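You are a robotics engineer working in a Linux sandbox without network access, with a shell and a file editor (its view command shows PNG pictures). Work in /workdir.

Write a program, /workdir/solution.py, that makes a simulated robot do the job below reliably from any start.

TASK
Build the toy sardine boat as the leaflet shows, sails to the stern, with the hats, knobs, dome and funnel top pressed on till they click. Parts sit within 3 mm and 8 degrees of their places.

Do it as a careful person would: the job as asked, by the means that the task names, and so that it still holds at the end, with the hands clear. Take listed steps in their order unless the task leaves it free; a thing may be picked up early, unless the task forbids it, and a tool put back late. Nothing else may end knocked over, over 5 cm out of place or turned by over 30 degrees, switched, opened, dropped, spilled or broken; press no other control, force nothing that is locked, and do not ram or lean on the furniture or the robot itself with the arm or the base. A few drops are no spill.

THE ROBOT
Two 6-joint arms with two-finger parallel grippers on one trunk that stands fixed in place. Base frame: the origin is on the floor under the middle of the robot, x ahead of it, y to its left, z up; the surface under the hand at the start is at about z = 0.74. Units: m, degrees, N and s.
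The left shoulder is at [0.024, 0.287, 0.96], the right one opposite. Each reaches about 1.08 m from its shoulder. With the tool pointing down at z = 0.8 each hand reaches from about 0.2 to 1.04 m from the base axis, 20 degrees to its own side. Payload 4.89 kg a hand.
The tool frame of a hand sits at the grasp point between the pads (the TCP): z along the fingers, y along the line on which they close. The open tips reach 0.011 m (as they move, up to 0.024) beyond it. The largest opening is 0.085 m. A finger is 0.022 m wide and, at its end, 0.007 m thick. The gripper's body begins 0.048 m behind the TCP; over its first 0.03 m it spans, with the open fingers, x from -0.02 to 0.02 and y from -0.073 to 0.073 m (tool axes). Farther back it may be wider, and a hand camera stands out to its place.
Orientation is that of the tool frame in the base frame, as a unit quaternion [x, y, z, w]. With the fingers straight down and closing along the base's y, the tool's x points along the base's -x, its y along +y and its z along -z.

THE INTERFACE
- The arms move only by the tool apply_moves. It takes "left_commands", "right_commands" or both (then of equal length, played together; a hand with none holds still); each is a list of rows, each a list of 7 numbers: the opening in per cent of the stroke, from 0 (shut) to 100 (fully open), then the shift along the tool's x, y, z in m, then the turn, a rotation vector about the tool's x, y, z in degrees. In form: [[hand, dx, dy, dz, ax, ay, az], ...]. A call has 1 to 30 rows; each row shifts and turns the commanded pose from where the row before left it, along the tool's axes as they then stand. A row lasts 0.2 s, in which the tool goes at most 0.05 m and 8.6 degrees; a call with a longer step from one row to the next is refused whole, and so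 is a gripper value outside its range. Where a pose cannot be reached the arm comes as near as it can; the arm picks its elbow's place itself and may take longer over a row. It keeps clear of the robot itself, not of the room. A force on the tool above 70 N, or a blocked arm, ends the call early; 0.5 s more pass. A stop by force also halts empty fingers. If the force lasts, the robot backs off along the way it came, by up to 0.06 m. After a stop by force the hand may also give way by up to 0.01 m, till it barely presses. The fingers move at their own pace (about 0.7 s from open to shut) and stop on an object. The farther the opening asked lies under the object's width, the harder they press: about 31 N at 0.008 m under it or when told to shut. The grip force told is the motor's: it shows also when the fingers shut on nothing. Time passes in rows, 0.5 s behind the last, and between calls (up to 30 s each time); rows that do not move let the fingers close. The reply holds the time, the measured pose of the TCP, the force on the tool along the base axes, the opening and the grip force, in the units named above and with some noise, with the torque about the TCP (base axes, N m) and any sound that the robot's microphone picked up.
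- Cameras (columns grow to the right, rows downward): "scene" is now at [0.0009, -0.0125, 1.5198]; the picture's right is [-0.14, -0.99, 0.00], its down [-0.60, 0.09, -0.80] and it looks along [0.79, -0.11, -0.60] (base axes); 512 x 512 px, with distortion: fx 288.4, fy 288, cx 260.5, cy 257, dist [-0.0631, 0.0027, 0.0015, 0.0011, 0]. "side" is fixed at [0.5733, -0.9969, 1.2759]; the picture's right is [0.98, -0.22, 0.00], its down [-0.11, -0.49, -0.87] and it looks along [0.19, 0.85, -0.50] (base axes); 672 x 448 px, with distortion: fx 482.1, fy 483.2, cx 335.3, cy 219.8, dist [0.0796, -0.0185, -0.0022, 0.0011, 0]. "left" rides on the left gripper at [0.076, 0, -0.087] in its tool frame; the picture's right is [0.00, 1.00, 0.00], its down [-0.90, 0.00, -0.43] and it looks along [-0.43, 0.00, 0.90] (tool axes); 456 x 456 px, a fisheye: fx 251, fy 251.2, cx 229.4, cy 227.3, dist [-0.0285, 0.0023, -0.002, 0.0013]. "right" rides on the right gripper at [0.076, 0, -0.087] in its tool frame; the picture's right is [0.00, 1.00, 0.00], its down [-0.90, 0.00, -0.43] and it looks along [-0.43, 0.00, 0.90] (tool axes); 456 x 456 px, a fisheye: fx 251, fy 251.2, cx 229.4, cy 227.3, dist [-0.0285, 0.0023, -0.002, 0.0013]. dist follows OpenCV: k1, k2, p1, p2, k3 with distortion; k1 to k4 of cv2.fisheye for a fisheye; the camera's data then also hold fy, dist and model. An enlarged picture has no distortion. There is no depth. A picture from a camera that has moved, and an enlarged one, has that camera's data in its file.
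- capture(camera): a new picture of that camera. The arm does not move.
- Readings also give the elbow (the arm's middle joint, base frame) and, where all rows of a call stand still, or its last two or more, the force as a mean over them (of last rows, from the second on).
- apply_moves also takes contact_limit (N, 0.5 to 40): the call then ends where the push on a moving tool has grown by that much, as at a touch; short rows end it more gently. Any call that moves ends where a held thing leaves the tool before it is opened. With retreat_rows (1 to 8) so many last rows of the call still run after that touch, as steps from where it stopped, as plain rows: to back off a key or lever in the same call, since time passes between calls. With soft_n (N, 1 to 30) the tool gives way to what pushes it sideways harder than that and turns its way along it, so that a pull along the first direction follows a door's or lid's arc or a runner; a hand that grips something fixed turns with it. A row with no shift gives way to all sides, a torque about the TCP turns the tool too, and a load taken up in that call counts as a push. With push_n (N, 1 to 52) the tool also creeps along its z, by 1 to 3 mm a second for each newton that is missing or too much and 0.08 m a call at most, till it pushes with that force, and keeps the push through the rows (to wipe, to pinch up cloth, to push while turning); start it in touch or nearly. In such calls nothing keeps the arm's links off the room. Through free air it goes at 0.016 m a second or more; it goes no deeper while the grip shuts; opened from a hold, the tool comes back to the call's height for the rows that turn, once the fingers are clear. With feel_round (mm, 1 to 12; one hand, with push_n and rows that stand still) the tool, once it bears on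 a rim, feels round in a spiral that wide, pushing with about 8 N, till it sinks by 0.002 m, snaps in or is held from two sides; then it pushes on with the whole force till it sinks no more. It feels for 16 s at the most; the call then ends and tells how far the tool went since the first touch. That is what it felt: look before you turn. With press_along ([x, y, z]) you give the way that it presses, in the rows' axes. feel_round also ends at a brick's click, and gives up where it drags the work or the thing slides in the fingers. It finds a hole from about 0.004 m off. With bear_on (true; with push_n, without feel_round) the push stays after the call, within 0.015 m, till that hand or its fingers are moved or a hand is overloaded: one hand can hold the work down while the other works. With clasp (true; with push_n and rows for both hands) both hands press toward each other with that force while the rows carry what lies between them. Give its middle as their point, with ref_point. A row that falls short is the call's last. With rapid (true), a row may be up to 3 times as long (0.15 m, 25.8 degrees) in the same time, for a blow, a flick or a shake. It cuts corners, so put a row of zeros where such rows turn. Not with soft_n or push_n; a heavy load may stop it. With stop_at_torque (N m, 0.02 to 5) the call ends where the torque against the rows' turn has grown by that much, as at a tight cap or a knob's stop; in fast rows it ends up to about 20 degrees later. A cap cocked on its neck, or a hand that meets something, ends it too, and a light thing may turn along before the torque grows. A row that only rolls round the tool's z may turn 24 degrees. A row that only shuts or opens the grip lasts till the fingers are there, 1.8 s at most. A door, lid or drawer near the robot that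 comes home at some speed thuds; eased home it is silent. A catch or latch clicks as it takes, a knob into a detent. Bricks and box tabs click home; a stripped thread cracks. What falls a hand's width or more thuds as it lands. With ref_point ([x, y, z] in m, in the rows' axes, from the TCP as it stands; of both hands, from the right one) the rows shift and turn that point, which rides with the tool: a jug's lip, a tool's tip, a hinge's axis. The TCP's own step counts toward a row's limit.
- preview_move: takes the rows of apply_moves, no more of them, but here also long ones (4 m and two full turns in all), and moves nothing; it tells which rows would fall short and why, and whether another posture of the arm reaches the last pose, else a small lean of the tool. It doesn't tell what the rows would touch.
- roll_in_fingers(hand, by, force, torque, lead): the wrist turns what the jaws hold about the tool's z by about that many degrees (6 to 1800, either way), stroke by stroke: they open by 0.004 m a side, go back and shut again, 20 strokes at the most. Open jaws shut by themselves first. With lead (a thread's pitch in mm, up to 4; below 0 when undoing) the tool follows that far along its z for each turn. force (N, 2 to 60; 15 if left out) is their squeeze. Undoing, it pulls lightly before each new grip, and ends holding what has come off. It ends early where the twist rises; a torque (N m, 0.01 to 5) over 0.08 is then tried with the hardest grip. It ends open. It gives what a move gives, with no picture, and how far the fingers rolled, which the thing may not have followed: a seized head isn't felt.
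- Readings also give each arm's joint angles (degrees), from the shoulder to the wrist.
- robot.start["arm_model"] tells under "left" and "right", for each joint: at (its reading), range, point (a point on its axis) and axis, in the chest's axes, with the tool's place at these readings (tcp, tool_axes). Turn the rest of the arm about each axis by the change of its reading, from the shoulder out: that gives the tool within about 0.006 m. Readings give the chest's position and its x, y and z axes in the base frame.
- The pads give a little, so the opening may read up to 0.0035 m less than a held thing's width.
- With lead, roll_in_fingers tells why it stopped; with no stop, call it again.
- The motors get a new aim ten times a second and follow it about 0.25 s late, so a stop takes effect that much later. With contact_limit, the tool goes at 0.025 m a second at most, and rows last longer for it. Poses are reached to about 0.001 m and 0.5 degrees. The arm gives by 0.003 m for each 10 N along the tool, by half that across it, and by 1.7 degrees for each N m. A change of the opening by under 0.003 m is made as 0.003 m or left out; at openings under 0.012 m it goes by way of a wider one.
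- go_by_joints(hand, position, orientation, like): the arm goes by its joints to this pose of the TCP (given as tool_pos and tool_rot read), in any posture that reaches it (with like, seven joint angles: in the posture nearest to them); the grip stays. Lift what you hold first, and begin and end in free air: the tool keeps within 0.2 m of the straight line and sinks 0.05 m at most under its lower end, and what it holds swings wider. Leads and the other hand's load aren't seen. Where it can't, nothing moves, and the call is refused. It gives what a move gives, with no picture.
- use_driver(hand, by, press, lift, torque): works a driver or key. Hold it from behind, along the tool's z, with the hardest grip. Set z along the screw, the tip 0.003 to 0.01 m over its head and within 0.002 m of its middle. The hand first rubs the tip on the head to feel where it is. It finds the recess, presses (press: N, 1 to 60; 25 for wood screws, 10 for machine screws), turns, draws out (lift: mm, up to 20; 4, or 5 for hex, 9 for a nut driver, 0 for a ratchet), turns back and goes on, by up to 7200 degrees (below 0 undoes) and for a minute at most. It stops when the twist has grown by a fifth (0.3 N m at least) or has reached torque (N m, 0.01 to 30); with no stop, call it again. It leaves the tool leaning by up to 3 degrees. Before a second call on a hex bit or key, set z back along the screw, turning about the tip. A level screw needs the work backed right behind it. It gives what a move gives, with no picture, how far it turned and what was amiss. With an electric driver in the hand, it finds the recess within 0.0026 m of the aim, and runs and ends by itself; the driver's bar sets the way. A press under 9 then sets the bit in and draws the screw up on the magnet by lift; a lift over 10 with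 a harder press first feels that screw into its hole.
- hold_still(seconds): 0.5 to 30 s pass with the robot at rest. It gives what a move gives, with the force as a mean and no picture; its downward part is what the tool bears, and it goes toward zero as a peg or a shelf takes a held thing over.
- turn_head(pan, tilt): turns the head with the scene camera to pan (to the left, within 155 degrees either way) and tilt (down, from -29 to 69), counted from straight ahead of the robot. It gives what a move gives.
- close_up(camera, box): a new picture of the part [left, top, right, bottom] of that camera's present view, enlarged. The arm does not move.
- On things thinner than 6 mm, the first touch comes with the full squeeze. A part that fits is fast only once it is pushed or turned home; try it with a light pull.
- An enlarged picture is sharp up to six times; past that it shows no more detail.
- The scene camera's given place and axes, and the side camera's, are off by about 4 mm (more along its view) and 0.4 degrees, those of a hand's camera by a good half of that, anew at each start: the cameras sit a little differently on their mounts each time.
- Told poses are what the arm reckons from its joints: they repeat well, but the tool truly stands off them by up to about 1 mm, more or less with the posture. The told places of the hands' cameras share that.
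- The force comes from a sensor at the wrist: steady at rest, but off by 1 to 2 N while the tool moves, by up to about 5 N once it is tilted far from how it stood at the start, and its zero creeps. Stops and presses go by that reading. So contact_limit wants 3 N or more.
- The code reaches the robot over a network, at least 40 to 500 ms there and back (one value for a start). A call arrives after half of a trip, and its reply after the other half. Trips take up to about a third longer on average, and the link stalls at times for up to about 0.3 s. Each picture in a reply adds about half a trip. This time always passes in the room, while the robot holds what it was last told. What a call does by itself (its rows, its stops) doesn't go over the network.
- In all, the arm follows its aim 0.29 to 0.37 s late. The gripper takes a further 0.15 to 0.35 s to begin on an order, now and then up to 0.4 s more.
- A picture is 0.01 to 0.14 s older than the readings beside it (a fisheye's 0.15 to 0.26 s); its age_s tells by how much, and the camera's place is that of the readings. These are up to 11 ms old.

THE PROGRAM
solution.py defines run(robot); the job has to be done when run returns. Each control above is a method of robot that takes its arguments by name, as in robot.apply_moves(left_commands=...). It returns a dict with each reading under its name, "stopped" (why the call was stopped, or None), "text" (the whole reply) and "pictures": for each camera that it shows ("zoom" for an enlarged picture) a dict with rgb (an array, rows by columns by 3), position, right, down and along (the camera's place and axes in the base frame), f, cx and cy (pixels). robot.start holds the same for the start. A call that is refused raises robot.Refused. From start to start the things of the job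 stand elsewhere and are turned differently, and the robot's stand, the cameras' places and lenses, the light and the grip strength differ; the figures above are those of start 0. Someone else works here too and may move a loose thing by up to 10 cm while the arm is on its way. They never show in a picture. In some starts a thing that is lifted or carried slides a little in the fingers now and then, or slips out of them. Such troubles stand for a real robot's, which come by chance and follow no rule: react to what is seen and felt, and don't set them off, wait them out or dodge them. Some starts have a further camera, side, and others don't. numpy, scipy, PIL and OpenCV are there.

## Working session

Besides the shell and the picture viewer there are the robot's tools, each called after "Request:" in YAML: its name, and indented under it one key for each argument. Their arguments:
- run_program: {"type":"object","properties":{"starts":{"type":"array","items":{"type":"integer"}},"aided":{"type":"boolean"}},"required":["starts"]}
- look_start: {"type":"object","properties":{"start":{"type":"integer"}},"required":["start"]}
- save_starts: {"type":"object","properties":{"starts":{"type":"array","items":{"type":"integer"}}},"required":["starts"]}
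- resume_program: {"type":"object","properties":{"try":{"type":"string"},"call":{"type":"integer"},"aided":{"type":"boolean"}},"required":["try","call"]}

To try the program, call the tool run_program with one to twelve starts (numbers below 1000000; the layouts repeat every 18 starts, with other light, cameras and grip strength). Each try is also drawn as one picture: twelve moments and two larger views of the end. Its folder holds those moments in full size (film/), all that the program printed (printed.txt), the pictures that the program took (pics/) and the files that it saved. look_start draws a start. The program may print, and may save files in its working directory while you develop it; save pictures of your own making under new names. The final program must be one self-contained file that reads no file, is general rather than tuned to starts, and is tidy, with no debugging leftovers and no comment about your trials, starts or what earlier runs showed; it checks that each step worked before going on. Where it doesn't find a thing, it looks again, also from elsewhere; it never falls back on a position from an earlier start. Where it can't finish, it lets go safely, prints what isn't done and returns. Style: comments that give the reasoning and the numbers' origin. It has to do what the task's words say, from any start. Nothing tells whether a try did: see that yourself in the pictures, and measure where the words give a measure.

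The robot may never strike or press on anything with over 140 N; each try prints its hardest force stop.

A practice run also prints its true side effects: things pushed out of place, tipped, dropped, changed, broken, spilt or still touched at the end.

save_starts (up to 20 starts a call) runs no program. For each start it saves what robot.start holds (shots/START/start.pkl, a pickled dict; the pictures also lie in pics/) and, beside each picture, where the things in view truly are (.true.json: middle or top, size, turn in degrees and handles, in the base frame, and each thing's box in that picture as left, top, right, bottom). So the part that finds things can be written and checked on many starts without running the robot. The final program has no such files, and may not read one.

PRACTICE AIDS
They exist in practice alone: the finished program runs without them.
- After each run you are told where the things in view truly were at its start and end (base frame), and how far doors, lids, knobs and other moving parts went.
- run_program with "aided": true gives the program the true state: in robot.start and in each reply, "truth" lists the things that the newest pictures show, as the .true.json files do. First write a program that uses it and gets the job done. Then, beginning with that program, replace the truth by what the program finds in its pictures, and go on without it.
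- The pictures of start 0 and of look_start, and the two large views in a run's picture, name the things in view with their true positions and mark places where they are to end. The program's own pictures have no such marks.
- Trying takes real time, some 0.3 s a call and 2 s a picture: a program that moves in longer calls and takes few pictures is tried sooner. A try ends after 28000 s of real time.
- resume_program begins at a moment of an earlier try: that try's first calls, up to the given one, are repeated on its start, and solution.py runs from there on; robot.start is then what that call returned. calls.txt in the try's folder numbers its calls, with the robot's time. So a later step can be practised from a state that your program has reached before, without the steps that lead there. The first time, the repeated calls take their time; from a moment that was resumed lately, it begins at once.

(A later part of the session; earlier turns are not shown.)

```bash
cd /workdir && cat src/a_geom.py src/b_kit.py
```

```text
import collections
import copy
import functools
import heapq
import itertools

import cv2
import numpy as np
from scipy import linalg, ndimage
from scipy.spatial import ConvexHull
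from scipy.spatial.transform import Rotation

MM = 0.001
UP = np.array([0.0, 0.0, 1.0])


# ---------------------------------------------------------------------------
# Poses (4 x 4 matrices) and cameras
# ---------------------------------------------------------------------------

def pose(p=(0, 0, 0), R=None):
    T = np.eye(4)
    T[:3, 3] = p
    if R is not None:
        T[:3, :3] = R
    return T


def turn(axis, degrees):
    return Rotation.from_euler(axis, degrees, degrees=True).as_matrix()


def level(x, y, z, yaw=0.0):
    return pose((x, y, z), turn('z', yaw))


def inverse(T):
    return pose(-T[:3, :3].T @ T[:3, 3], T[:3, :3].T)


def apply(T, P):
    return np.asarray(P) @ T[:3, :3].T + T[:3, 3]


def shifted(T, d):
    return pose(T[:3, 3] + d, T[:3, :3])


def raised(T, height):
    return shifted(T, height * UP)


def nudged(T, d, about=None):
    """T shifted by d[:3] and turned by the rotation vector d[3:] (outer axes, about its origin or `about`)."""
    R = cv2.Rodrigues(np.array(d[3:], float))[0]
    about = T[:3, 3] if about is None else about
    return pose(about + R @ (T[:3, 3] - about) + d[:3], R @ T[:3, :3])


def gap(A, B):
    """The nudge that takes A to B."""
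    return np.r_[B[:3, 3] - A[:3, 3], Rotation.from_matrix(B[:3, :3] @ A[:3, :3].T).as_rotvec()]


def straight(A, B, step, degrees=7.0):
    """The poses on the straight way from A to B, at most `step` and `degrees` apart."""
    d = gap(A, B)
    n = int(max(norm(d[:3]) / step, np.degrees(norm(d[3:])) / degrees)) + 1
    return [nudged(A, d * (i + 1) / n) for i in range(n)]


def norm(v):
    return np.linalg.norm(v, axis=-1)


def unit(v):
    return v / (norm(v)[..., None] + 1e-12)


def yaw_of(T):
    return np.degrees(np.arctan2(T[1, 0], T[0, 0]))


def tilt_of(T):
    return np.degrees(np.arccos(np.clip(T[2, 2], -1, 1)))


def upright(T):
    return level(*T[:3, 3], yaw_of(T))


def middle_of(P):
    return (P.min(axis=0) + P.max(axis=0)) / 2


def footing(P):
    """The point under the middle of a set of points, level with the lowest of them."""
    return np.r_[middle_of(P)[:2], P[:, 2].min()]


class Picture:
    """A picture with its lens and the pose T of its camera (x right, y down, z along the view)."""

    def __init__(self, data, correction=None):
        self.rgb = data['rgb']
        self.size = np.array(self.rgb.shape[1::-1])
        self.f = np.array([data['f'], data.get('fy', data['f'])])
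        self.centre = np.array([data['cx'], data['cy']])
        self.lens, self.k = data.get('model'), data.get('dist')
        axes = np.column_stack([data['right'], data['down'], data['along']])
        self.told = pose(data['position'], Rotation.from_matrix(axes).as_matrix())
        self.T = self.told if correction is None else self.told @ correction
        self.screens = []  # (thing, pose) of whatever may stand in the way
        self.lab, self.directions = None, {}

    def bend(self, angle):
        k, a2 = self.k, angle * angle
        return 1 + a2 * (k[0] + a2 * (k[1] + a2 * (k[2] + a2 * k[3])))

    def distort(self, q):
        k, u, v = self.k, q[..., 0], q[..., 1]
        r2 = u * u + v * v
        g = 1 + r2 * (k[0] + r2 * (k[1] + r2 * k[4]))
        return np.stack([u * g + 2 * k[2] * u * v + k[3] * (r2 + 2 * u * u),
                         v * g + k[2] * (r2 + 2 * v * v) + 2 * k[3] * u * v], -1)

    def pixels(self, C):
        """Pixels of points given in the camera's frame."""
        if self.lens == 'fisheye':
            r = norm(C[..., :2]) + 1e-12
            angle = np.arctan2(r, C[..., 2])
            q = C[..., :2] * (angle * self.bend(angle) / r)[..., None]
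        else:
            q = C[..., :2] / np.maximum(C[..., 2:], 1e-4)
            if self.lens == 'radial':
                q = self.distort(np.clip(q, -1.6, 1.6))
        return self.centre + self.f * q

    def project(self, P):
        return self.pixels(apply(inverse(self.T), P))

    def inside(self, uv, margin=0):
        return np.all((uv >= margin) & (uv <= self.size - 1 - margin), axis=-1)

    def scale(self, P):
        """Pixels per metre at the point P."""
        return self.f[0] / norm(P - self.T[:3, 3])

    def box(self, uv, half):
        """A square of pixels round uv, moved inside the picture."""
        middle = np.clip(uv, half, self.size - half)
        return np.round(np.r_[middle - half, middle + half]).astype(int).tolist()


def sample(image, uv):
    """Bilinear samples of an image at an (n, m, 2) array of pixels."""
    return cv2.remap(image, uv.astype(np.float32), None, cv2.INTER_LINEAR, borderMode=cv2.BORDER_REPLICATE)


# ---------------------------------------------------------------------------
# Shapes: convex solids with the edges that show in a picture
# ---------------------------------------------------------------------------

class Shape:
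    """A thing's shape, built from measures in mm and kept in m.

    An edge sample is a point, its tangent, the normals of the two faces that
    meet there, whether they meet in a visible crease, and its paint.
    """

    def __init__(self, spacing=1.0):
        self.spacing = spacing
        self.edges = np.zeros((0, 14))
        self.solids = []

    def add(self, P, tangent, n1, n2, crease, painted):
        columns = [np.broadcast_to(v, P.shape) for v in (P * MM, tangent, n1, n2)]
        flags = np.broadcast_to([crease, painted], (len(P), 2))
        self.edges = np.vstack([self.edges, np.hstack(columns + [flags])])

    def line(self, a, b, n1=UP, n2=UP, crease=True, painted=True):
        a, b = np.array(a, float), np.array(b, float)
        n = max(1, round(norm(b - a) / self.spacing + 0.13))
        self.add(a + np.outer((np.arange(n) + 0.5) / n, b - a), unit(b - a), n1, n2, crease, painted)
        return self

    def solid(self, corners, painted=True):
        hull = ConvexHull(np.array(corners, float) * MM)
        planes = np.unique(np.round(hull.equations, 6), axis=0)
        self.solids.append((hull.points[hull.vertices], planes, painted))
        return hull

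    def convex(self, corners, painted=True, creases=True):
        hull = self.solid(corners, painted)
        normals, ridges = hull.equations[:, :3], {}
        for i, around in enumerate(hull.neighbors):
            for j in around[around > i]:
                if normals[i] @ normals[j] < 0.9999:
                    ridges[tuple(np.intersect1d(hull.simplices[i], hull.simplices[j]))] = i, j
        for (a, b), (i, j) in sorted(ridges.items()):
            self.line(hull.points[a] / MM, hull.points[b] / MM, normals[i], normals[j],
                      creases and normals[i] @ normals[j] < 0.8, painted)
        return self

    def box(self, length, width, bottom, top, at=(0, 0), painted=True):
        return self.convex([(at[0] + i * length / 2, at[1] + j * width / 2, z)
                            for i in (-1, 1) for j in (-1, 1) for z in (bottom, top)], painted)

    def circle(self, radius, z, at=(0, 0), n1=(0, 1), n2=(0, 1), crease=True, painted=True):
        """A level circle; the normals of its faces are given as (outward, upward)."""
        n = max(16, 4 * round(1.6 * radius / self.spacing + 0.13))
        a = np.arange(n) * 2 * np.pi / n
        out = np.column_stack([np.cos(a), np.sin(a), 0 * a])
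        self.add(radius * out + (at[0], at[1], z), np.cross(UP, out),
                 n1[0] * out + n1[1] * UP, n2[0] * out + n2[1] * UP, crease, painted)
        return self

    def bore(self, radius):
        """The mouth of a hole in the underside."""
        return self.circle(radius, 0, n1=(0, -1), n2=(0, -1))

    def rectangle(self, length, width, z, at=(0, 0)):
        ring = [(at[0] + i * length / 2, at[1] + j * width / 2, z) for i, j in ((-1, -1), (1, -1), (1, 1), (-1, 1))]
        for a, b in zip(ring, ring[1:] + ring[:1]):
            self.line(a, b)
        return self

    def lathe(self, profile, at=(0, 0), painted=True):
        """A convex turned piece from its (radius, height) profile, bottom to top."""
        profile = np.array(profile, float)
        steps = np.diff(profile, axis=0)
        faces = [np.array([0, -1.0]), *unit(steps[:, ::-1] * (1, -1)), np.array([0, 1.0])]
        for (r, z), n1, n2 in zip(profile, faces, faces[1:]):
            self.circle(r, z, at, n1, n2, n1 @ n2 < 0.6, painted)

        def around(count, phase=0.0):
            a = (np.arange(count) + phase) * 2 * np.pi / count
            return np.column_stack([np.cos(a), np.sin(a), 0 * a])

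        out, before, after = around(32), around(32, -0.5), around(32, 0.5)
        for start, step, face in zip(profile, steps, faces[1:]):
            n = max(1, round(norm(step) / self.spacing + 0.13))
            for r, z in start + np.outer((np.arange(n) + 0.5) / n, step):
                self.add(r * out + (at[0], at[1], z), unit(step[0] * out + step[1] * UP),
                         face[0] * before + face[1] * UP, face[0] * after + face[1] * UP, False, painted)
        self.solid(np.vstack([r * around(16) + (at[0], at[1], z) for r, z in profile]), painted)
        return self

    def carrying(self, riders):
        """This shape with others on it; riders are (shape, pose in this frame, whether its edges can be trusted)."""
        whole = copy.copy(self)
        for shape, T, trusted in riders:
            whole.solids = whole.solids + [(apply(T, P), planes @ inverse(T), False) for P, planes, _ in shape.solids]
            if trusted:
                E = shape.edges[::2]
                turned = (E[:, 3:12].reshape(-1, 3) @ T[:3, :3].T).reshape(-1, 9)
                whole.edges = np.vstack([whole.edges, np.hstack([apply(T, E[:, :3]), turned, E[:, 12:]])])
        return whole

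    def corners(self):
        return np.vstack([corners for corners, _, _ in self.solids])

    def body(self):
        """The corners of the solids that bear the thing's own paint."""
        return np.vstack([corners for corners, _, painted in self.solids if painted])

    def middle(self):
        return middle_of(self.body())

    def size(self):
        return norm(np.ptp(self.corners(), axis=0))

    def hides(self, P, eye, grown):
        """Which of the points this shape, grown by that much, hides from the eye (all in its own frame)."""
        hidden = np.zeros(len(P), bool)
        sight = unit(P - eye)
        for corners, planes, _ in self.solids:
            middle = corners.mean(axis=0)
            if norm(np.cross(sight, middle - eye)).min(initial=1) > norm(corners - middle).max() + 2 * abs(grown):
                continue
            height = P @ planes[:, :3].T + planes[:, 3] - grown
            rise = (eye - P) @ planes[:, :3].T
            t = -height / np.where(np.abs(rise) < 1e-12, 1e-12, rise)
            enter = np.where(rise < 0, t, 0).max(axis=1)
            leave = np.where(rise >= 0, t, 1).min(axis=1)
            hidden |= np.maximum(enter, 0) < np.minimum(leave, 1)
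        return hidden

    def shown(self, eye):
        """The indices of the edge samples seen from the eye, and which of them lie on an outline."""
        E = self.edges
        view = eye - E[:, :3]
        front1, front2 = np.sum(E[:, 6:9] * view, 1) > 0, np.sum(E[:, 9:12] * view, 1) > 0
        index = np.flatnonzero((front1 != front2) | (front1 & front2 & (E[:, 12] > 0)))
        index = index[~self.hides(E[index, :3], eye, -0.15 * MM)]
        return index, (front1 != front2)[index]


# ---------------------------------------------------------------------------
# The kit. Measures are in mm, taken from close-ups of the parts. A part's
# frame lies in the middle of its underside; the hull's lies on the deck, with
# x to the bow and y to port.
# ---------------------------------------------------------------------------

TABLE = 0.74
DECK = TABLE + 42 * MM
PLATE = 12 * MM  # thickness of the holders in which the sails stand


def hull_shape():
    shape = Shape(2.0)
    port = [(-200, 46), (-185, 56), (-140, 62), (50, 62), (100, 56), (140, 43), (175, 23), (200, 3)]
    outline = np.array([(x, -y, 0) for x, y in port] + [(x, y, 0) for x, y in port[::-1]], float)
    # The deck's near edge is wood on wood beside painted stripes, so it counts only as an outline.
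    for a, b in zip(outline, np.roll(outline, -1, axis=0)):
        shape.line(a, b, UP, unit(np.cross(unit(b - a), UP) - 0.3 * UP), crease=False)
    shape.solid(np.vstack([outline, outline * (0.9, 0.75, 1) - 42 * UP]))
    for x in (-178, 100):
        shape.box(24.4, 14.4, 0, 20, (x, 0))
    for side in (-1, 1):
        shape.lathe([(14.7, 0), (14.7, 7.5)], (-134, 33 * side))
        shape.lathe([(2.85, 0), (2.85, 11), (2.2, 12)], (96, 38 * side))
    for x, top in ((-79, 88), (-41, 65)):
        shape.lathe([(3.9, 0), (3.9, top - 1.2), (3, top)], (x, 0))
    for x in (11.5, 48.5):
        shape.rectangle(34.2, 54.2, 7, (x, 0))  # where the tray's walls begin to slope into a cell
    return shape.box(74.2, 57.2, 0, 7, (30, 0)).lathe([(5.85, 0), (5.85, 12.8), (4.9, 14)], (150, 0))


def block_shape():
    # Its edges are rounded: they show only as outlines, like those of a 0.8 mm bevel.
    corners = [signs * (np.array([15, 25, 9.55]) - 0.8 * (1 - face)) + 9.55 * UP
               for face in np.eye(3) for signs in itertools.product((-1, 1), repeat=3)]
    return Shape(1.5).convex(corners, creases=False).rectangle(25, 45, 19.2)


def slab_shape(length, width, height):
    shape = Shape(1.5).box(length, width, 0, height)
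    return shape.circle(4.35, height, (-19, 0)).circle(4.35, height, (19, 0))


def figure_shape():
    shape = Shape().lathe([(11, 0), (11, 21.7), (6, 29)])
    shape.lathe([(6, 29), (8.8, 33), (9.2, 38), (8, 42)], painted=False)
    return shape.lathe([(3, 42), (3, 48), (2.3, 49)], painted=False)


def sail_shape(mast, boom, peak):
    shape = Shape(2.0).box(16, 6, 0, 24, painted=False).lathe([(6, 24), (5, mast)])
    shape.lathe([(3, mast), (3, mast + 6), (2.2, mast + 7)], painted=False)
    shape.box(boom - 5, 3, 47, 52, (-(boom + 5) / 2, 0), painted=False)
    cloth = ((-4.5, 52), (-boom, 52), (-peak, mast - 25), (-4.5, mast - 8))
    return shape.convex([(x, y, z) for x, z in cloth for y in (-1, 1)], painted=False)


def leaflet_shape():
    # An A3 board that leans back by 30 degrees; cut into strips, so that its height is known along the slope.
    shape, slope = Shape(6.0), np.array([0.5, 0, 0.866])
    ring = [(0, y, 0) + s * slope for y, s in ((-210, 0), (210, 0), (210, 300), (-210, 300))]
    for a, b in zip(ring, ring[1:] + ring[:1]):
        shape.line(a, b)
    for low in range(0, 300, 30):
        shape.solid([(x, y, 0) + s * slope for x in (0, 8) for y in (-210, 210) for s in (low, low + 30)])
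    return shape


HULL, LEAFLET = hull_shape(), leaflet_shape()
HOLDER = Shape(2.0).box(80, 60, 0, 12).box(24.4, 14.4, 12, 32)
CABIN, WHEELHOUSE, ROOF = slab_shape(72, 54, 24), slab_shape(64, 48, 22), slab_shape(76, 56, 8)
FUNNEL = Shape().lathe([(11.2, 0), (11.95, 0.75), (11.95, 25.45), (11.2, 26.2)]).circle(5.35, 26.2).bore(5.35)
FUNNEL_TOP = Shape().lathe([(12.5, 0), (12.5, 10.2), (7, 11.3)]).bore(4.3)
DOME = Shape().lathe([(10, 0), (10, 11), (9.5, 15), (7.1, 19), (0.8, 22)]).bore(4.3)
BLOCK = block_shape()
BUOY = Shape().lathe([(17, 0), (17, 8)]).circle(8.1, 8).bore(8.1)
LAMP = Shape().lathe([(8, 0), (8, 14.7), (4, 18.8)]).bore(3.6)
FIGURE = figure_shape()
HAT = Shape().lathe([(12.6, 0), (13, 0.4), (13, 0.9), (12.6, 1.3)]).lathe([(8.8, 1.3), (8.8, 9), (6, 11.1)]).bore(3.4)
KNOB = Shape().lathe([(7.5, 0), (7.5, 7.7), (7.1, 9.9), (3.4, 13.8)]).bore(3.4)
MIZZEN, MAIN = sail_shape(130, 55, 33), sail_shape(180, 105, 63)


class Thing:
    """A thing on the table, with its pose T once it has been found."""

    def __init__(self, name, shape, paint, period=0):
        self.name, self.shape, self.paint = name, shape, paint
        self.period = period  # the turn after which it looks the same; 0 if it is round
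        self.T = None
        self.astray = False  # after a setback it may lie anywhere, any way up

    def corners(self):
        return apply(self.T, self.shape.corners())


BARE_TABLE = Thing('table', Shape(), None)
BARE_TABLE.T = np.eye(4)

# A way to hold a part: the tool's heading in the part's frame, the width between the pads, the height of their
# lowest corner, their offset along the heading, by how much the part is tilted when let go and, if it has
# fallen, how far it stands up between the fingers.
Grip = collections.namedtuple('Grip', 'cost heading width low offset tilt rise', defaults=(0, 0, 0))
# Where a part can go: at `seat` in the frame of its host, sliding down by `depth` to get there.
Place = collections.namedtuple('Place', 'host seat depth')


class Part(Thing):
    def __init__(self, name, shape, paint, host, seat, depth, grips, period=0, clicks=False):
        super().__init__(name, shape, paint, period)
        self.place = Place(host, pose(np.array(seat) * MM), depth * MM)
        self.grips, self.clicks = grips, clicks
        self.holder = Thing(name + "'s holder", HOLDER, 'wood', 180) if shape in (MIZZEN, MAIN) else None
        self.reversible = shape in (CABIN, WHEELHOUSE, ROOF, FUNNEL, BUOY)  # the same upside down
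        self.placed = False
        self.misses = []  # where a close look did not find it

    def seat(self):
        return self.place.host.T @ self.place.seat

    def askew(self):
        return tilt_of(self.T) > (8 if self.holder else 2)  # a mast leans by up to 3 degrees in a socket

    def ways_up(self):
        """The tilts at which it may come to rest on a flat top."""
        if self.period:
            return [np.eye(3), turn('x', 90), turn('y', 90)] + [turn('x', 180)] * (not self.reversible)
        return [turn('y', tilt) for tilt in ((0, 90) if self.reversible else (0, 90, 120, 150, 180))]

    def trust(self, score, T):
        return score * 0.6 ** sum(norm(T[:3, 3] - miss) < 0.025 for miss in self.misses)


def kit(hull):
    """The parts in the order of the leaflet's steps 2 to 12."""
    def across(length, width, *heights):
        return [Grip(k + abs(offset) / 10, heading, span, z, offset) for k, z in enumerate(heights)
                for heading, span, other in ((0, width, length), (90, length, width))
                for offset in (0, 11 - other / 2)]

    def around(width, *heights):
        return [Grip(k, 0, width, z) for k, z in enumerate(heights)]

    def by_masthead(mast):
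        # The cloth starts 8 mm under the masthead; the pads can go lower only if they lie along it.
        return [Grip(0, 180, 10, mast - 25)] + [Grip(1, h, 10, mast - 6.5) for h in range(0, 360, 15)]

    def block(name, x):
        # The fingers have room only at a block's ends, so the hand can hardly lean to reach farther.
        # But a block still fits its shallow cell when tilted by 11 degrees, which gains 45 mm of reach.
        tilted = [Grip(abs(tilt) / 3, 0, 50, 10, 0, tilt) for tilt in (-11, -6, 6, 11)]
        return Part(name, BLOCK, 'teal', hull, (x, 0, 0), 7, across(30, 50, 9.5) + tilted, 180)

    def figure(name, paint, y):
        return Part(name, FIGURE, paint, hull, (-134, y, 0), 7, around(22, 10, 14))

    skipper, deckhand = figure('skipper', 'blue', -33), figure('deckhand', 'yellow', 33)
    mizzen = Part('mizzen sail', MIZZEN, 'wood', hull, (-178, 0, 0), 20, by_masthead(130), 360)
    main = Part('main sail', MAIN, 'wood', hull, (100, 0, 0), 20, by_masthead(180), 360)
    return [
        Part('cabin', CABIN, 'white', hull, (-60, 0, 0), 88, across(72, 54, 8), 180),
        Part('wheelhouse', WHEELHOUSE, 'sky', hull, (-60, 0, 24), 64, across(64, 48, 6), 180),
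        Part('roof', ROOF, 'red', hull, (-60, 0, 46), 42, across(76, 56, 1.5), 180),
        Part('funnel', FUNNEL, 'yellow', hull, (-79, 0, 54), 34, around(24, 10, 17)),
        Part('radar dome', DOME, 'white', hull, (-41, 0, 54), 11, around(20, 3, 6), clicks=True),
        Part('funnel top', FUNNEL_TOP, 'black', hull, (-79, 0, 80), 8, around(25, 2), clicks=True),
        block('aft sardine block', 11.5),
        block('fore sardine block', 48.5),
        Part('lifebuoy', BUOY, 'orange', hull, (150, 0, 0), 14, around(34, 1.5)),
        Part('green lamp', LAMP, 'green', hull, (96, -38, 0), 12, around(16, 4, 8)),
        Part('red lamp', LAMP, 'red', hull, (96, 38, 0), 12, around(16, 4, 8)),
        skipper,
        deckhand,
        Part('white hat', HAT, 'white', skipper, (0, 0, 42), 7, around(17.6, 2.5), clicks=True),
        Part('red hat', HAT, 'red', deckhand, (0, 0, 42), 7, around(17.6, 2.5), clicks=True),
        mizzen,
        main,
        Part('blue knob', KNOB, 'blue', mizzen, (0, 0, 130), 7, around(15, 1.5), clicks=True),
        Part('gold knob', KNOB, 'gold', main, (0, 0, 180), 7, around(15, 1.5), clicks=True),
    ]
```

```bash
cd /workdir && cat src/e_find.py src/f_plan.py
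```

```text
# ---------------------------------------------------------------------------
# Finding things by their paint
# ---------------------------------------------------------------------------

def stitched(tiles, correction=None):
    """One picture from enlarged ones that a camera took without moving."""
    f = np.mean([tile['f'] for tile in tiles])
    corners = [(np.array([[0, 0], tile['rgb'].shape[1::-1]]) - (tile['cx'], tile['cy'])) * f / tile['f'] for tile in tiles]
    low, high = np.min(corners, axis=(0, 1)), np.max(corners, axis=(0, 1))
    size = tuple((high - low).astype(int))
    total, weights = 0, 1e-6
    for tile, (corner, _) in zip(tiles, corners):
        warp = np.column_stack([np.eye(2) * f / tile['f'], corner - low])
        inner = ndimage.distance_transform_cdt(np.pad(np.ones(tile['rgb'].shape[:2]), 1))[1:-1, 1:-1]
        weight = cv2.warpAffine(inner.astype(np.float32) ** 2, warp, size)[..., None]
        total = total + weight * cv2.warpAffine(tile['rgb'], warp, size, flags=cv2.INTER_CUBIC,
                                                borderMode=cv2.BORDER_REPLICATE)
        weights = weights + weight
    rgb = np.where(weights > 0.5, total / weights, np.median(tiles[len(tiles) // 2]['rgb'], axis=(0, 1)))
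    return Picture(dict(tiles[0], rgb=np.round(rgb).astype(np.uint8), f=f, fy=f, cx=-low[0], cy=-low[1]), correction)


def silhouette(picture, thing, T, above=0.0):
    """A window round a thing in a picture, and the pixels in it that its paint and its solids (up from a height) cover."""
    solids = [(apply(T, corners), painted) for corners, _, painted in thing.shape.solids]
    outlines = [(picture.project(P), painted) for P, painted in solids if P[:, 2].max() > above]
    pixels, pad = picture.project(apply(T, thing.shape.corners())), 6 * MM * picture.scale(T[:3, 3]) + 2
    low = np.clip(pixels.min(axis=0) - pad, 0, picture.size - 1).astype(int)
    high = np.clip(pixels.max(axis=0) + pad, low + 1, picture.size).astype(int)
    mask = np.zeros((high - low)[::-1], np.uint8)
    for uv, painted in outlines:
        cv2.fillConvexPoly(mask, cv2.convexHull(np.round((uv - low) * 16).astype(np.int32)), 1 + painted, shift=4)
    return np.s_[low[1]:high[1], low[0]:high[0]], mask == 2, mask > 0


# Hue, chroma and lightness ranges in Lab, once the picture is balanced so that the table top is grey with L = 73.
PAINTS = {'white': ((-180, 180), (0, 17), (55, 101)), 'black': ((-180, 180), (0, 15), (0, 36)),
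          'sky': ((-128, -92), (20, 60), (45, 92)), 'blue': ((-90, -60), (24, 80), (10, 62)),
          'teal': ((165, 235), (14, 50), (20, 80)), 'green': ((130, 165), (20, 80), (15, 80)),
          'red': ((12, 43), (33, 110), (15, 70)), 'orange': ((42, 75), (26, 100), (35, 90)),
          'yellow': ((82, 104), (39, 110), (30, 100)), 'gold': ((78, 104), (30, 90), (25, 90)),
          'wood': ((62, 92), (15, 40), (35, 90))}


def square(middle, half):
    return np.asarray(middle)[:2] + np.array([(-1, -1), (1, -1), (1, 1), (-1, 1)]) * half


def depth_in(outline, P):
    """How far points lie inside a convex outline on the table."""
    sides = ConvexHull(outline).equations
    return -(P[..., :2] @ sides[:, :2].T + sides[:, 2]).max(axis=-1)


def resting(thing, spot, tip, step):
    """The poses of a thing, tipped so, with its middle over a spot; from one to the next its ends move by 2 steps."""
    P = thing.shape.corners() @ tip.T
    period = thing.period if abs(tip[2, 2]) > 0.99 else 360
    yaws = np.arange(0, period or 1, np.degrees(4 * step / np.ptp(P[:, :2], axis=0).max()))
    return [level(*spot, yaw) @ pose(-footing(P), tip) for yaw in yaws]


Floor = collections.namedtuple('Floor', 'z outline')  # a level surface on which things may lie


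class Scan:
    """A picture, searched for things that stand within an outline on the table."""

    def __init__(self, picture, outline):
        self.picture, self.outline = picture, outline
        spans = zip(outline.min(axis=0) - 0.03, outline.max(axis=0) + 0.03)
        self.grid = np.stack(np.meshgrid(*[np.arange(a, b, 2 * MM) for a, b in spans]), axis=-1)
        self.depth = depth_in(outline, self.grid)
        bare = sample(picture.rgb, self.pixels(TABLE))[picture.inside(self.pixels(TABLE)) & (self.depth > 0)]
        balanced = cv2.GaussianBlur(picture.rgb * 0.7 / np.median(bare, axis=0), (0, 0), 1)
        L, a, b = cv2.split(cv2.cvtColor(np.clip(balanced, 0, 1).astype(np.float32), cv2.COLOR_RGB2Lab))
        self.hue, self.chroma, self.lightness = np.degrees(np.arctan2(b, a)), np.hypot(a, b), L
        self.masks = {}

    def pixels(self, z):
        return self.picture.project(np.dstack([self.grid, np.full(self.grid.shape[:2], z)]))

    def brightness(self):
        """The blue channel, in which the warm table is darkest, over its level in the 150 mm around."""
        blue = cv2.GaussianBlur(np.float32(self.picture.rgb[..., 2]), (0, 0), 1)
        shrink = 1 / (8 * MM * self.picture.scale(np.r_[self.grid.mean(axis=(0, 1)), TABLE]))
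        around = ndimage.percentile_filter(cv2.resize(blue, None, None, shrink, shrink, cv2.INTER_AREA), 70, 19)
        return blue / (cv2.resize(around, blue.shape[::-1]) + 1)

    def painted(self, paint):
        if paint not in self.masks:
            hue, chroma, lightness = PAINTS[paint]
            self.masks[paint] = np.float32(((self.hue - hue[0]) % 360 <= hue[1] - hue[0])
                                           & (self.chroma >= chroma[0]) & (self.chroma <= chroma[1])
                                           & (self.lightness >= lightness[0]) & (self.lightness <= lightness[1]))
            if paint == 'white':
                self.masks[paint] *= np.clip((self.brightness() - 1.09) / 0.08, 0, 1)  # the planks' streaks reach 1.1
        return self.masks[paint]

    def table_top(self):
        """The outline of the grey planks, which a painted frame parts from the floor."""
        uv = self.pixels(TABLE)
        grey = (sample(np.float32((self.chroma < 12) & (self.lightness > 40)), uv) > 0.5) & self.picture.inside(uv)
        patches, _ = ndimage.label(ndimage.binary_opening(ndimage.binary_closing(grey), iterations=3))
        P = self.grid[patches == np.bincount(patches[patches > 0]).argmax()]
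        return P[ConvexHull(P).vertices]

    def unclaimed(self, thing, floor, z):
        """A plan, at height z, of where the thing's paint shows beside what is known to rise above the floor's."""
        free = self.painted(thing.paint).copy()
        for other, T in self.picture.screens:
            if other is not thing:
                window, _, covered = silhouette(self.picture, other, T, floor + 1 * MM)
                free[window][ndimage.binary_dilation(covered, iterations=3)] = 0
        uv = self.pixels(z)
        return sample(free, uv) * self.picture.inside(uv)

    def streaks(self, sail):
        """Rough (score, pose) pairs for a fallen sail: at whatever slant it leans, its mast shows against the table."""
        wood = ndimage.binary_opening(self.unclaimed(sail, TABLE, TABLE + 0.015) > 0.5, np.ones((3, 3)))
        amount = ndimage.gaussian_filter(np.float32(wood & (self.depth > 0)), 15)  # a whole mast gives about 0.15
        peaks = (amount == ndimage.maximum_filter(amount, 30)) & (amount > 0.02)
        lying = pose(R=turn('x', 90)) @ pose(-sail.shape.middle())
        return [(FAINT + min(0.15, worth), level(*spot, TABLE + 0.015) @ lying)
                for spot, worth in zip(self.grid[peaks], amount[peaks])]

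    def seeds(self, thing, floor, z, count):
        """The places at height z over a floor with the most of the thing's paint on them and the least around."""
        plan = self.unclaimed(thing, floor.z, z)
        cells = np.ptp(thing.shape.corners()[:, :2], axis=0).min() / (2 * MM)
        merit = ndimage.gaussian_filter(plan, cells / 4) - ndimage.gaussian_filter(plan, cells)
        if not thing.period:  # a round thing makes a spot, not a streak: take off what is lopsided
            xx, yy, xy = (ndimage.gaussian_filter(plan, cells / 3, order) for order in ((0, 2), (2, 0), (1, 1)))
            merit -= (cells / 3) ** 2 * np.hypot(xx - yy, 2 * xy)
        peaks = np.flatnonzero((merit == ndimage.maximum_filter(merit, int(cells))) & (merit > 0.08))
        spots = self.grid.reshape(-1, 2)[peaks[np.argsort(-merit.flat[peaks])]]
        return spots[depth_in(floor.outline, spots) > -0.01][:count]

    def likeness(self, thing, T):
        """How well the thing's paint fills its outline at T without spilling over it (0 to 1)."""
        window, inner, covered = silhouette(self.picture, thing, T)
        paint, outside = self.painted(thing.paint)[window], ndimage.distance_transform_edt(~covered)
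        ring = (outside > 2) & (outside < 2 + 4 * MM * self.picture.scale(T[:3, 3]))
        fill, spill = (paint[mask].sum() / max(1, mask.sum()) for mask in (inner, ring))
        return min(1.0, fill / 0.4) * (1 - spill)  # less than half of a block or of the buoy is painted

    def judged(self, thing, T, spread, reach):
        T, support = refine([self.picture], thing, T, spread, reach=reach)
        return support * self.likeness(thing, T), T

    def candidates(self, thing, count, floor=None, tips=(np.eye(3),)):
        """Poses at which the thing may rest on a floor (else the table), each with a score from 0 to 1."""
        floor = floor or Floor(TABLE, self.outline + 0.02 * unit(self.outline - self.outline.mean(axis=0)))
        P = thing.shape.body() @ tips[0].T
        size = max(np.ptp((thing.shape.corners() @ tip.T)[:, :2], axis=0).max() for tip in tips)
        step, lean = max(1.5 * MM, size / 50), 0.01 if len(tips) == 1 else 3
        found = []
        for x, y in self.seeds(thing, floor, floor.z + np.median(P[:, 2]) - P[:, 2].min(), count):
            poses = [T for tip in tips for T in resting(thing, (x, y, floor.z), tip, step)]
            for T in search(self.picture, thing, poses, np.clip(0.6 * size, 0.012, 0.13), step, count=len(tips) + 1):
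                found.append(self.judged(thing, T, (5, 5, 0.01, lean, lean, 5), 1.5 * step))
        return sorted((find for find in found if depth_in(floor.outline, find[1][:3, 3]) > -size / 2),
                      key=lambda find: -find[0])


# ---------------------------------------------------------------------------
# Planning grips and routes
# ---------------------------------------------------------------------------

PLAY, RELEASE = 10, 5  # mm by which the jaws are wider than a part when they come to it and when they leave it
HOVER = 10 * MM  # a part waits this far above its peg or socket while the camera checks the two
PARKED = {side: aim(mirror * (0.42, 0.6, 1.0), 0) for side, mirror in MIRROR.items()}  # out of the head's view
PITCHES = (0, -15, 15, -25, 25, -35, 35, -45, 45, 55)
CRAMPED = {16: 0, 8: 0.3, 4: 1.2, 2: 4}  # the cost of each margin, in the units of a grip's cost
# The arm, its grip, its poses at both ends, the part's pose in the tool frame, how far the jaws turn it, and its goal.
Transfer = collections.namedtuple('Transfer', 'side grip pick put hold twist place')


def headroom(part, grip):
    """How far above its grip the hand looks at a part: the fingertips stay 15 mm over it."""
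    return (grip.rise or part.shape.corners()[:, 2].max() - grip.low * MM) + 15 * MM


def gape(grip, twist):
    """The opening with which the jaws come to a part; about 0.6 mm more for each degree that it lies askew."""
    return min(STROKE, grip.width + PLAY + 0.6 * abs(twist))


def landing(place, grip):
    """The part's pose in its host's frame when it is let go; a tilted one stands on an edge."""
    return place.seat @ pose(grip.width / 2 * MM * abs(np.sin(np.radians(grip.tilt))) * UP, turn('x', grip.tilt))


@functools.cache
def holds(shape, grip):
    """The tool's poses in a part's frame for this grip, by pitch, at which only the pads touch the part."""
    part = Thing('', shape, None)
    part.T = level(0.8, 0, TABLE + 0.1)
    own, (tips, rest) = Relief([part]), hand_points(round(grip.width + RELEASE))
    poses = {pitch: grip_pose(grip.heading, pitch, grip.width, grip.low, grip.offset) for pitch in PITCHES}
    return {pitch: G for pitch, G in poses.items()
            if own.clears(apply(part.T @ G, tips), 1, 0.5) and own.clears(apply(part.T @ G, rest), 1, 2)}


def cheapest_first(options, work_out, slack=0.0):
    """Yield (cost, result) in rising order, working out no more of the (least cost, option) pairs than needed."""
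    found, order = [], itertools.count()
    for least, option in sorted(options, key=lambda item: item[0]) + [(np.inf, None)]:
        while found and found[0][0] <= least + slack:
            yield heapq.heappop(found)[::2]
        for extra, result in work_out(option) if least < np.inf else ():
            heapq.heappush(found, (least + extra, next(order), result))


def stances(relief, side, part, T, G, opening, lift, leeway=0):
    """Yield (cost, tool pose) for the ways to stand at G on a part at T, or on its like turned about its axis."""
    def strain(q):
        # A stretched elbow, a flat wrist and a wound-up roll leave little scope for corrections.
        return np.exp((JOINT_LOW[2] - q[2]) / 8) + ((q[4] - 90) / 70) ** 4 + 0.6 * (q[5] / 168) ** 2

    def with_room(tool):
        margin = relief.room(side, tool, opening, leeway)
        return [(CRAMPED[margin], tool)] if margin else []

    tools = [T @ level(0, 0, 0, yaw) @ G for yaw in range(0, 360, part.period or 15)]
    angles = [joints(side, raised(tool, lift), leeway) for tool in tools]
    return cheapest_first([(strain(q), tool) for q, tool in zip(angles, tools) if q is not None], with_room)


def transfers(part, start, place, relief):
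    """Yield (cost, transfer) for the ways to take a part from start to a place in one grip."""
    def with_arms(option):
        grip, G, twist = option
        begin, goal = start @ level(0, 0, 0, twist), place.host.T @ landing(place, grip)
        for side in MIRROR:
            pick = next(stances(relief, side, part, begin, G, gape(grip, twist), headroom(part, grip)), None)
            put = pick and next(stances(relief, side, part, goal, G, grip.width + RELEASE, place.depth + HOVER), None)
            if put:
                yield pick[0] + put[0], Transfer(side, grip, pick[1], put[1], inverse(G), twist, place)

    def effort(pitch, G):
        # A camera that looks straight down a mast cannot tell where its foot is.
        slant = np.degrees(np.arccos(unit((G @ MOUNT)[:3, 3])[2]))
        return abs(pitch) / 18 + max(0, pitch - 30) / 20 + (max(0, 25 - slant) / 5 if part.holder else 0)

    # A box that no grip reaches squarely is gripped askew; the jaws turn it as they shut.
    twists = (0, -15, 15) if part.period == 180 and not place.depth else (0,)
    return cheapest_first([(grip.cost + effort(pitch, G) + abs(twist) / 3, (grip, G, twist))
                           for grip in part.grips for pitch, G in holds(part.shape, grip).items() for twist in twists],
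                          with_arms, slack=0.5)


def within_reach(part, relief):
    """Whether any grip takes the part where it stands."""
    return any(any(transfers(part, part.T, Place(BARE_TABLE, part.T @ level(0, 0, 0, yaw), 0), relief))
               for yaw in ((0, -15, 15) if part.period == 180 else (0,)))


def blend(side, A, B):
    """The joint angles on the way from A to B when all joints turn evenly, about 12 mm or 2.5 degrees apart."""
    a, b = joints(side, A, np.inf), joints(side, B, np.inf)
    return np.linspace(a, b, int(max(norm(B[:3, 3] - A[:3, 3]) / 0.012, np.abs(b - a).max() / 2.5)) + 2)


def route(relief, side, A, B, opening, part=None, hold=None):
    """The corner poses of a short free way from A to B, or None. The way straight up from both is taken as free.

    The hand may carry a part, at the pose `hold` in the tool frame.
    """
    load = [apply(hold, part.shape.edges[::5, :3])] if part else []
    points = np.vstack([P[::2] for P in hand_points(round(opening))] + load)

    def free(P, Q, margin):
        angles = blend(side, P, Q)
        for i in np.argsort(np.arange(len(angles)) % 4, kind='stable'):
            T, arm = posture(side, angles[i])
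            if not (relief.clears(apply(T, points), margin) and relief.clears(arm, max(margin, 8))):
                return False
        return True

    def exits(T, margin):
        """Ways out: up as far as needed or as the arm can, then maybe up and back toward the shoulder."""
        back = unit((ARM_BASE * MIRROR[side] - T[:3, 3]) * (1, 1, 0))
        ways = []
        for height in (0, 0.01, 0.02, 0.04, 0.06, 0.09, 0.12, 0.16, 0.2, 0.25, 0.3):
            top = raised(T, height)
            if height and joints(side, top, 3) is None:
                break
            for away, up in ((0, 0), (0.06, 0.04), (0.12, 0.1), (0.2, 0.05)):
                out = shifted(top, away * back + up * UP)
                if joints(side, out, 3) is not None and free(top, out, margin):
                    ways.append((height + 1.5 * away + up, top, out))
        return ways

    for margin in (16, 8, 4, 2):
        pairs = itertools.product(exits(A, margin), exits(B, margin))
        for a, b in sorted(pairs, key=lambda pair: pair[0][0] + pair[1][0]):
            if free(a[2], b[2], margin):
                return [a[1], a[2], b[2], b[1], B]
    return None


def first_free(part, ways, relief):
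    """The first of the (cost, transfer) pairs for which both routes are free; (inf, None) if there is none."""
    for cost, way in itertools.islice(ways, 8):
        above, over = raised(way.pick, headroom(part, way.grip)), raised(way.put, way.place.depth + HOVER)
        if (route(relief, way.side, above, over, way.grip.width, part, way.hold)
                and route(relief, way.side, PARKED[way.side], above, gape(way.grip, way.twist))):
            return cost, way
    return np.inf, None


def direct(part, start, place, relief):
    return first_free(part, transfers(part, start, place, relief), relief)


# ---------------------------------------------------------------------------
# Planning to stand a fallen part up
# ---------------------------------------------------------------------------

LEANS = (-58, 45)  # the pitches between which the gripper's body and the camera keep off the table


def pinches(part):
    """The (cost, point, axis, width) for the lines along which the pads can close on a part; points in its frame."""
    size, (x, y, z) = np.ptp(part.shape.corners(), axis=0) / MM, part.T[:3, :3].T
    if part.period == 180:
        return [((abs(u) + abs(w)) / 15, np.roll((0, u), i).tolist() + [size[2] / 2 + w], axis, size[i])
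                for i, axis in enumerate((x, y))
                for u in np.array([-1, 0, 1]) * (size[1 - i] / 2 - 8) for w in {0, size[2] / 2 - 4, 4 - size[2] / 2}]
    first = unit(np.cross(z, UP)) if abs(z[2]) < 0.999 else x  # the level one of the lines across a round section
    across = [np.cos(a) * first + np.sin(a) * np.cross(z, first) for a in np.radians(range(0, 180, 15))]
    if part.holder:
        foot = [(0, (0, 0, 12), x, 16), (0, (0, 0, 12), y, 6)]
        return foot + [(0, (0, 0, size[2] - 10), axis, 10) for axis in across]
    lines = [(2, (0, 0, size[2] / 2), z, size[2])]  # end to end, which serves only to fetch it nearer
    for piece in (corners / MM for corners, _, _ in part.shape.solids):
        radius = norm(piece[:, :2]).max()
        widest = piece[norm(piece[:, :2]) > radius - 0.1, 2]
        waist, play = (widest.max() + widest.min()) / 2, max(0, np.ptp(widest) / 2 - 3)
        lines += [(abs(w) / 15 + (size[0] / 2 - radius) / 3, (0, 0, waist + w), axis, 2 * radius)
                  for axis in across for w in {0, play, -play} if radius > 5]
    return lines


def fallen_holds(part):
    """Yield (grip, tool pose) for the ways to take a part as it lies."""
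    own, top = Relief([part]), part.corners()[:, 2].max()
    for (cost, point, axis, width), sign in itertools.product(pinches(part), (1, -1)):
        if abs(axis[2]) > 0.75:
            continue
        x, point = unit(np.cross(UP, sign * axis)), np.array(point)
        upon = pose(apply(part.T, point * MM), np.column_stack([x, sign * axis, np.cross(x, sign * axis)]))
        grip = Grip(0, 0, width, point[2], rise=top - upon[2, 3] + 7 * MM)
        tips, rest = hand_points(round(gape(grip, 0)))
        for pitch in np.arange(-60, 46, 7.5).clip(*LEANS):
            # The line may lie anywhere across the 22 mm of the pads, 3 or 7 mm in from their tips,
            # or, on a thin part, just 3.5 mm above their lowest corner.
            corner = turn('y', pitch)[::2, 2] * 3.5 - (11 * np.sign(pitch), 0)
            leaning = upon @ pose(R=turn('y', -pitch))
            for aside, depth in (*itertools.product((-7, -3.5, 0, 3.5, 7), (3, 7)), corner):
                tool = leaning @ pose(np.array([aside, 0, depth - tip_reach(width)]) * MM)
                if own.clears(apply(tool, tips), 1, 0.5) and own.clears(apply(tool, rest), 1, 2):
                    yield grip._replace(cost=cost + (abs(aside) + 7 - depth) / 10 + 3 * abs(axis[2])), tool


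def square_on(hold):
    """The tool's pitch at which a part that is held so would be upright."""
    return np.degrees(np.arctan2(-hold[0, 2], -hold[2, 2]))


def set_downs(part, hold, width):
    """Yield (cost, pitch, drop, tilt) for the ways to set a held part down on the table, standing if it can."""
    P = part.shape.corners()
    # A part falls back onto its base while its middle is inside the base's edge.
    topple = np.degrees(np.arctan2(np.ptp(P[:, :2], axis=0).min(), 0.9 * np.ptp(P[:, 2])))
    tilts = (90,) if part.holder else (*range(0, int(topple) + 10, 5), 90, 180)
    ways = [(square_on(hold) - np.sign(square_on(hold)) * tilt, tilt) for tilt in tilts]
    for pitch, tilt in [(0, 90)] if abs(hold[1, 2]) > 0.9 else ways:  # held by its ends, it can only be laid down
        if LEANS[0] <= pitch <= LEANS[1] + 1:
            tool = aim((0, 0, 0), 0, pitch)
            lowest = apply(tool, np.array(finger_solids(width)[0]) * MM)[:, 2].min() - 1.5 * MM
            drop = max(0, apply(tool @ hold, P)[:, 2].min() - lowest)
            if drop < 10 * MM:
                risk = 10 + tilt / 9 if tilt >= 90 else tilt / 10 + max(0, tilt + 15 - topple) / 2
                yield drop / (3 * MM) + risk, pitch, drop, tilt


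def table_places(part, hold, pitch, tilt, spots):
    """The places on the table for a part held so. One left lying has its top toward the robot, handy to grip."""
    for (x, y), heading in itertools.product(spots, (0, 30, -30, 60, -60, 90, -90, 120, -120, 150, -150)):
        T = aim((0, 0, 0), heading, pitch) @ hold
        if tilt != 90 or T[0, 2] < -0.8:
            yield Place(BARE_TABLE, shifted(T, (x, y, TABLE) - footing(apply(T, part.shape.corners()))), 0)


def rightings(part, spots, sockets, relief):
    """Yield (cost, transfer) for the ways to take a fallen part to a socket (the best first), or else to a spot."""
    def room(side, tool, lift, opening):
        return joints(side, raised(tool, lift)) is not None and relief.room(side, tool, opening)

    def onward(option):
        way, places, drop = option
        for place in places:
            put = raised(place.host.T @ place.seat, drop) @ inverse(way.hold)
            margin = room(way.side, put, place.depth + HOVER, way.grip.width + RELEASE)
            if margin:
                return [(CRAMPED[margin], way._replace(put=put, place=place))]
        return []

    options = []
    for (grip, tool), side in itertools.product(fallen_holds(part), MIRROR):
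        margin = room(side, tool, headroom(part, grip), gape(grip, 0))
        if margin:
            way, least = Transfer(side, grip, tool, None, inverse(tool) @ part.T, 0, None), grip.cost + CRAMPED[margin]
            if LEANS[0] < square_on(way.hold) < LEANS[1] + 5:  # else the camera does not see the mast's foot
                options += [(least + abs(square_on(way.hold)) / 30 + rank, (way, [socket], 0))
                            for rank, socket in enumerate(sockets)]
            options += [(least + cost, (way, table_places(part, way.hold, pitch, tilt, spots), drop))
                        for cost, pitch, drop, tilt in set_downs(part, way.hold, grip.width)]
    return cheapest_first(options, onward, slack=0.5)
```

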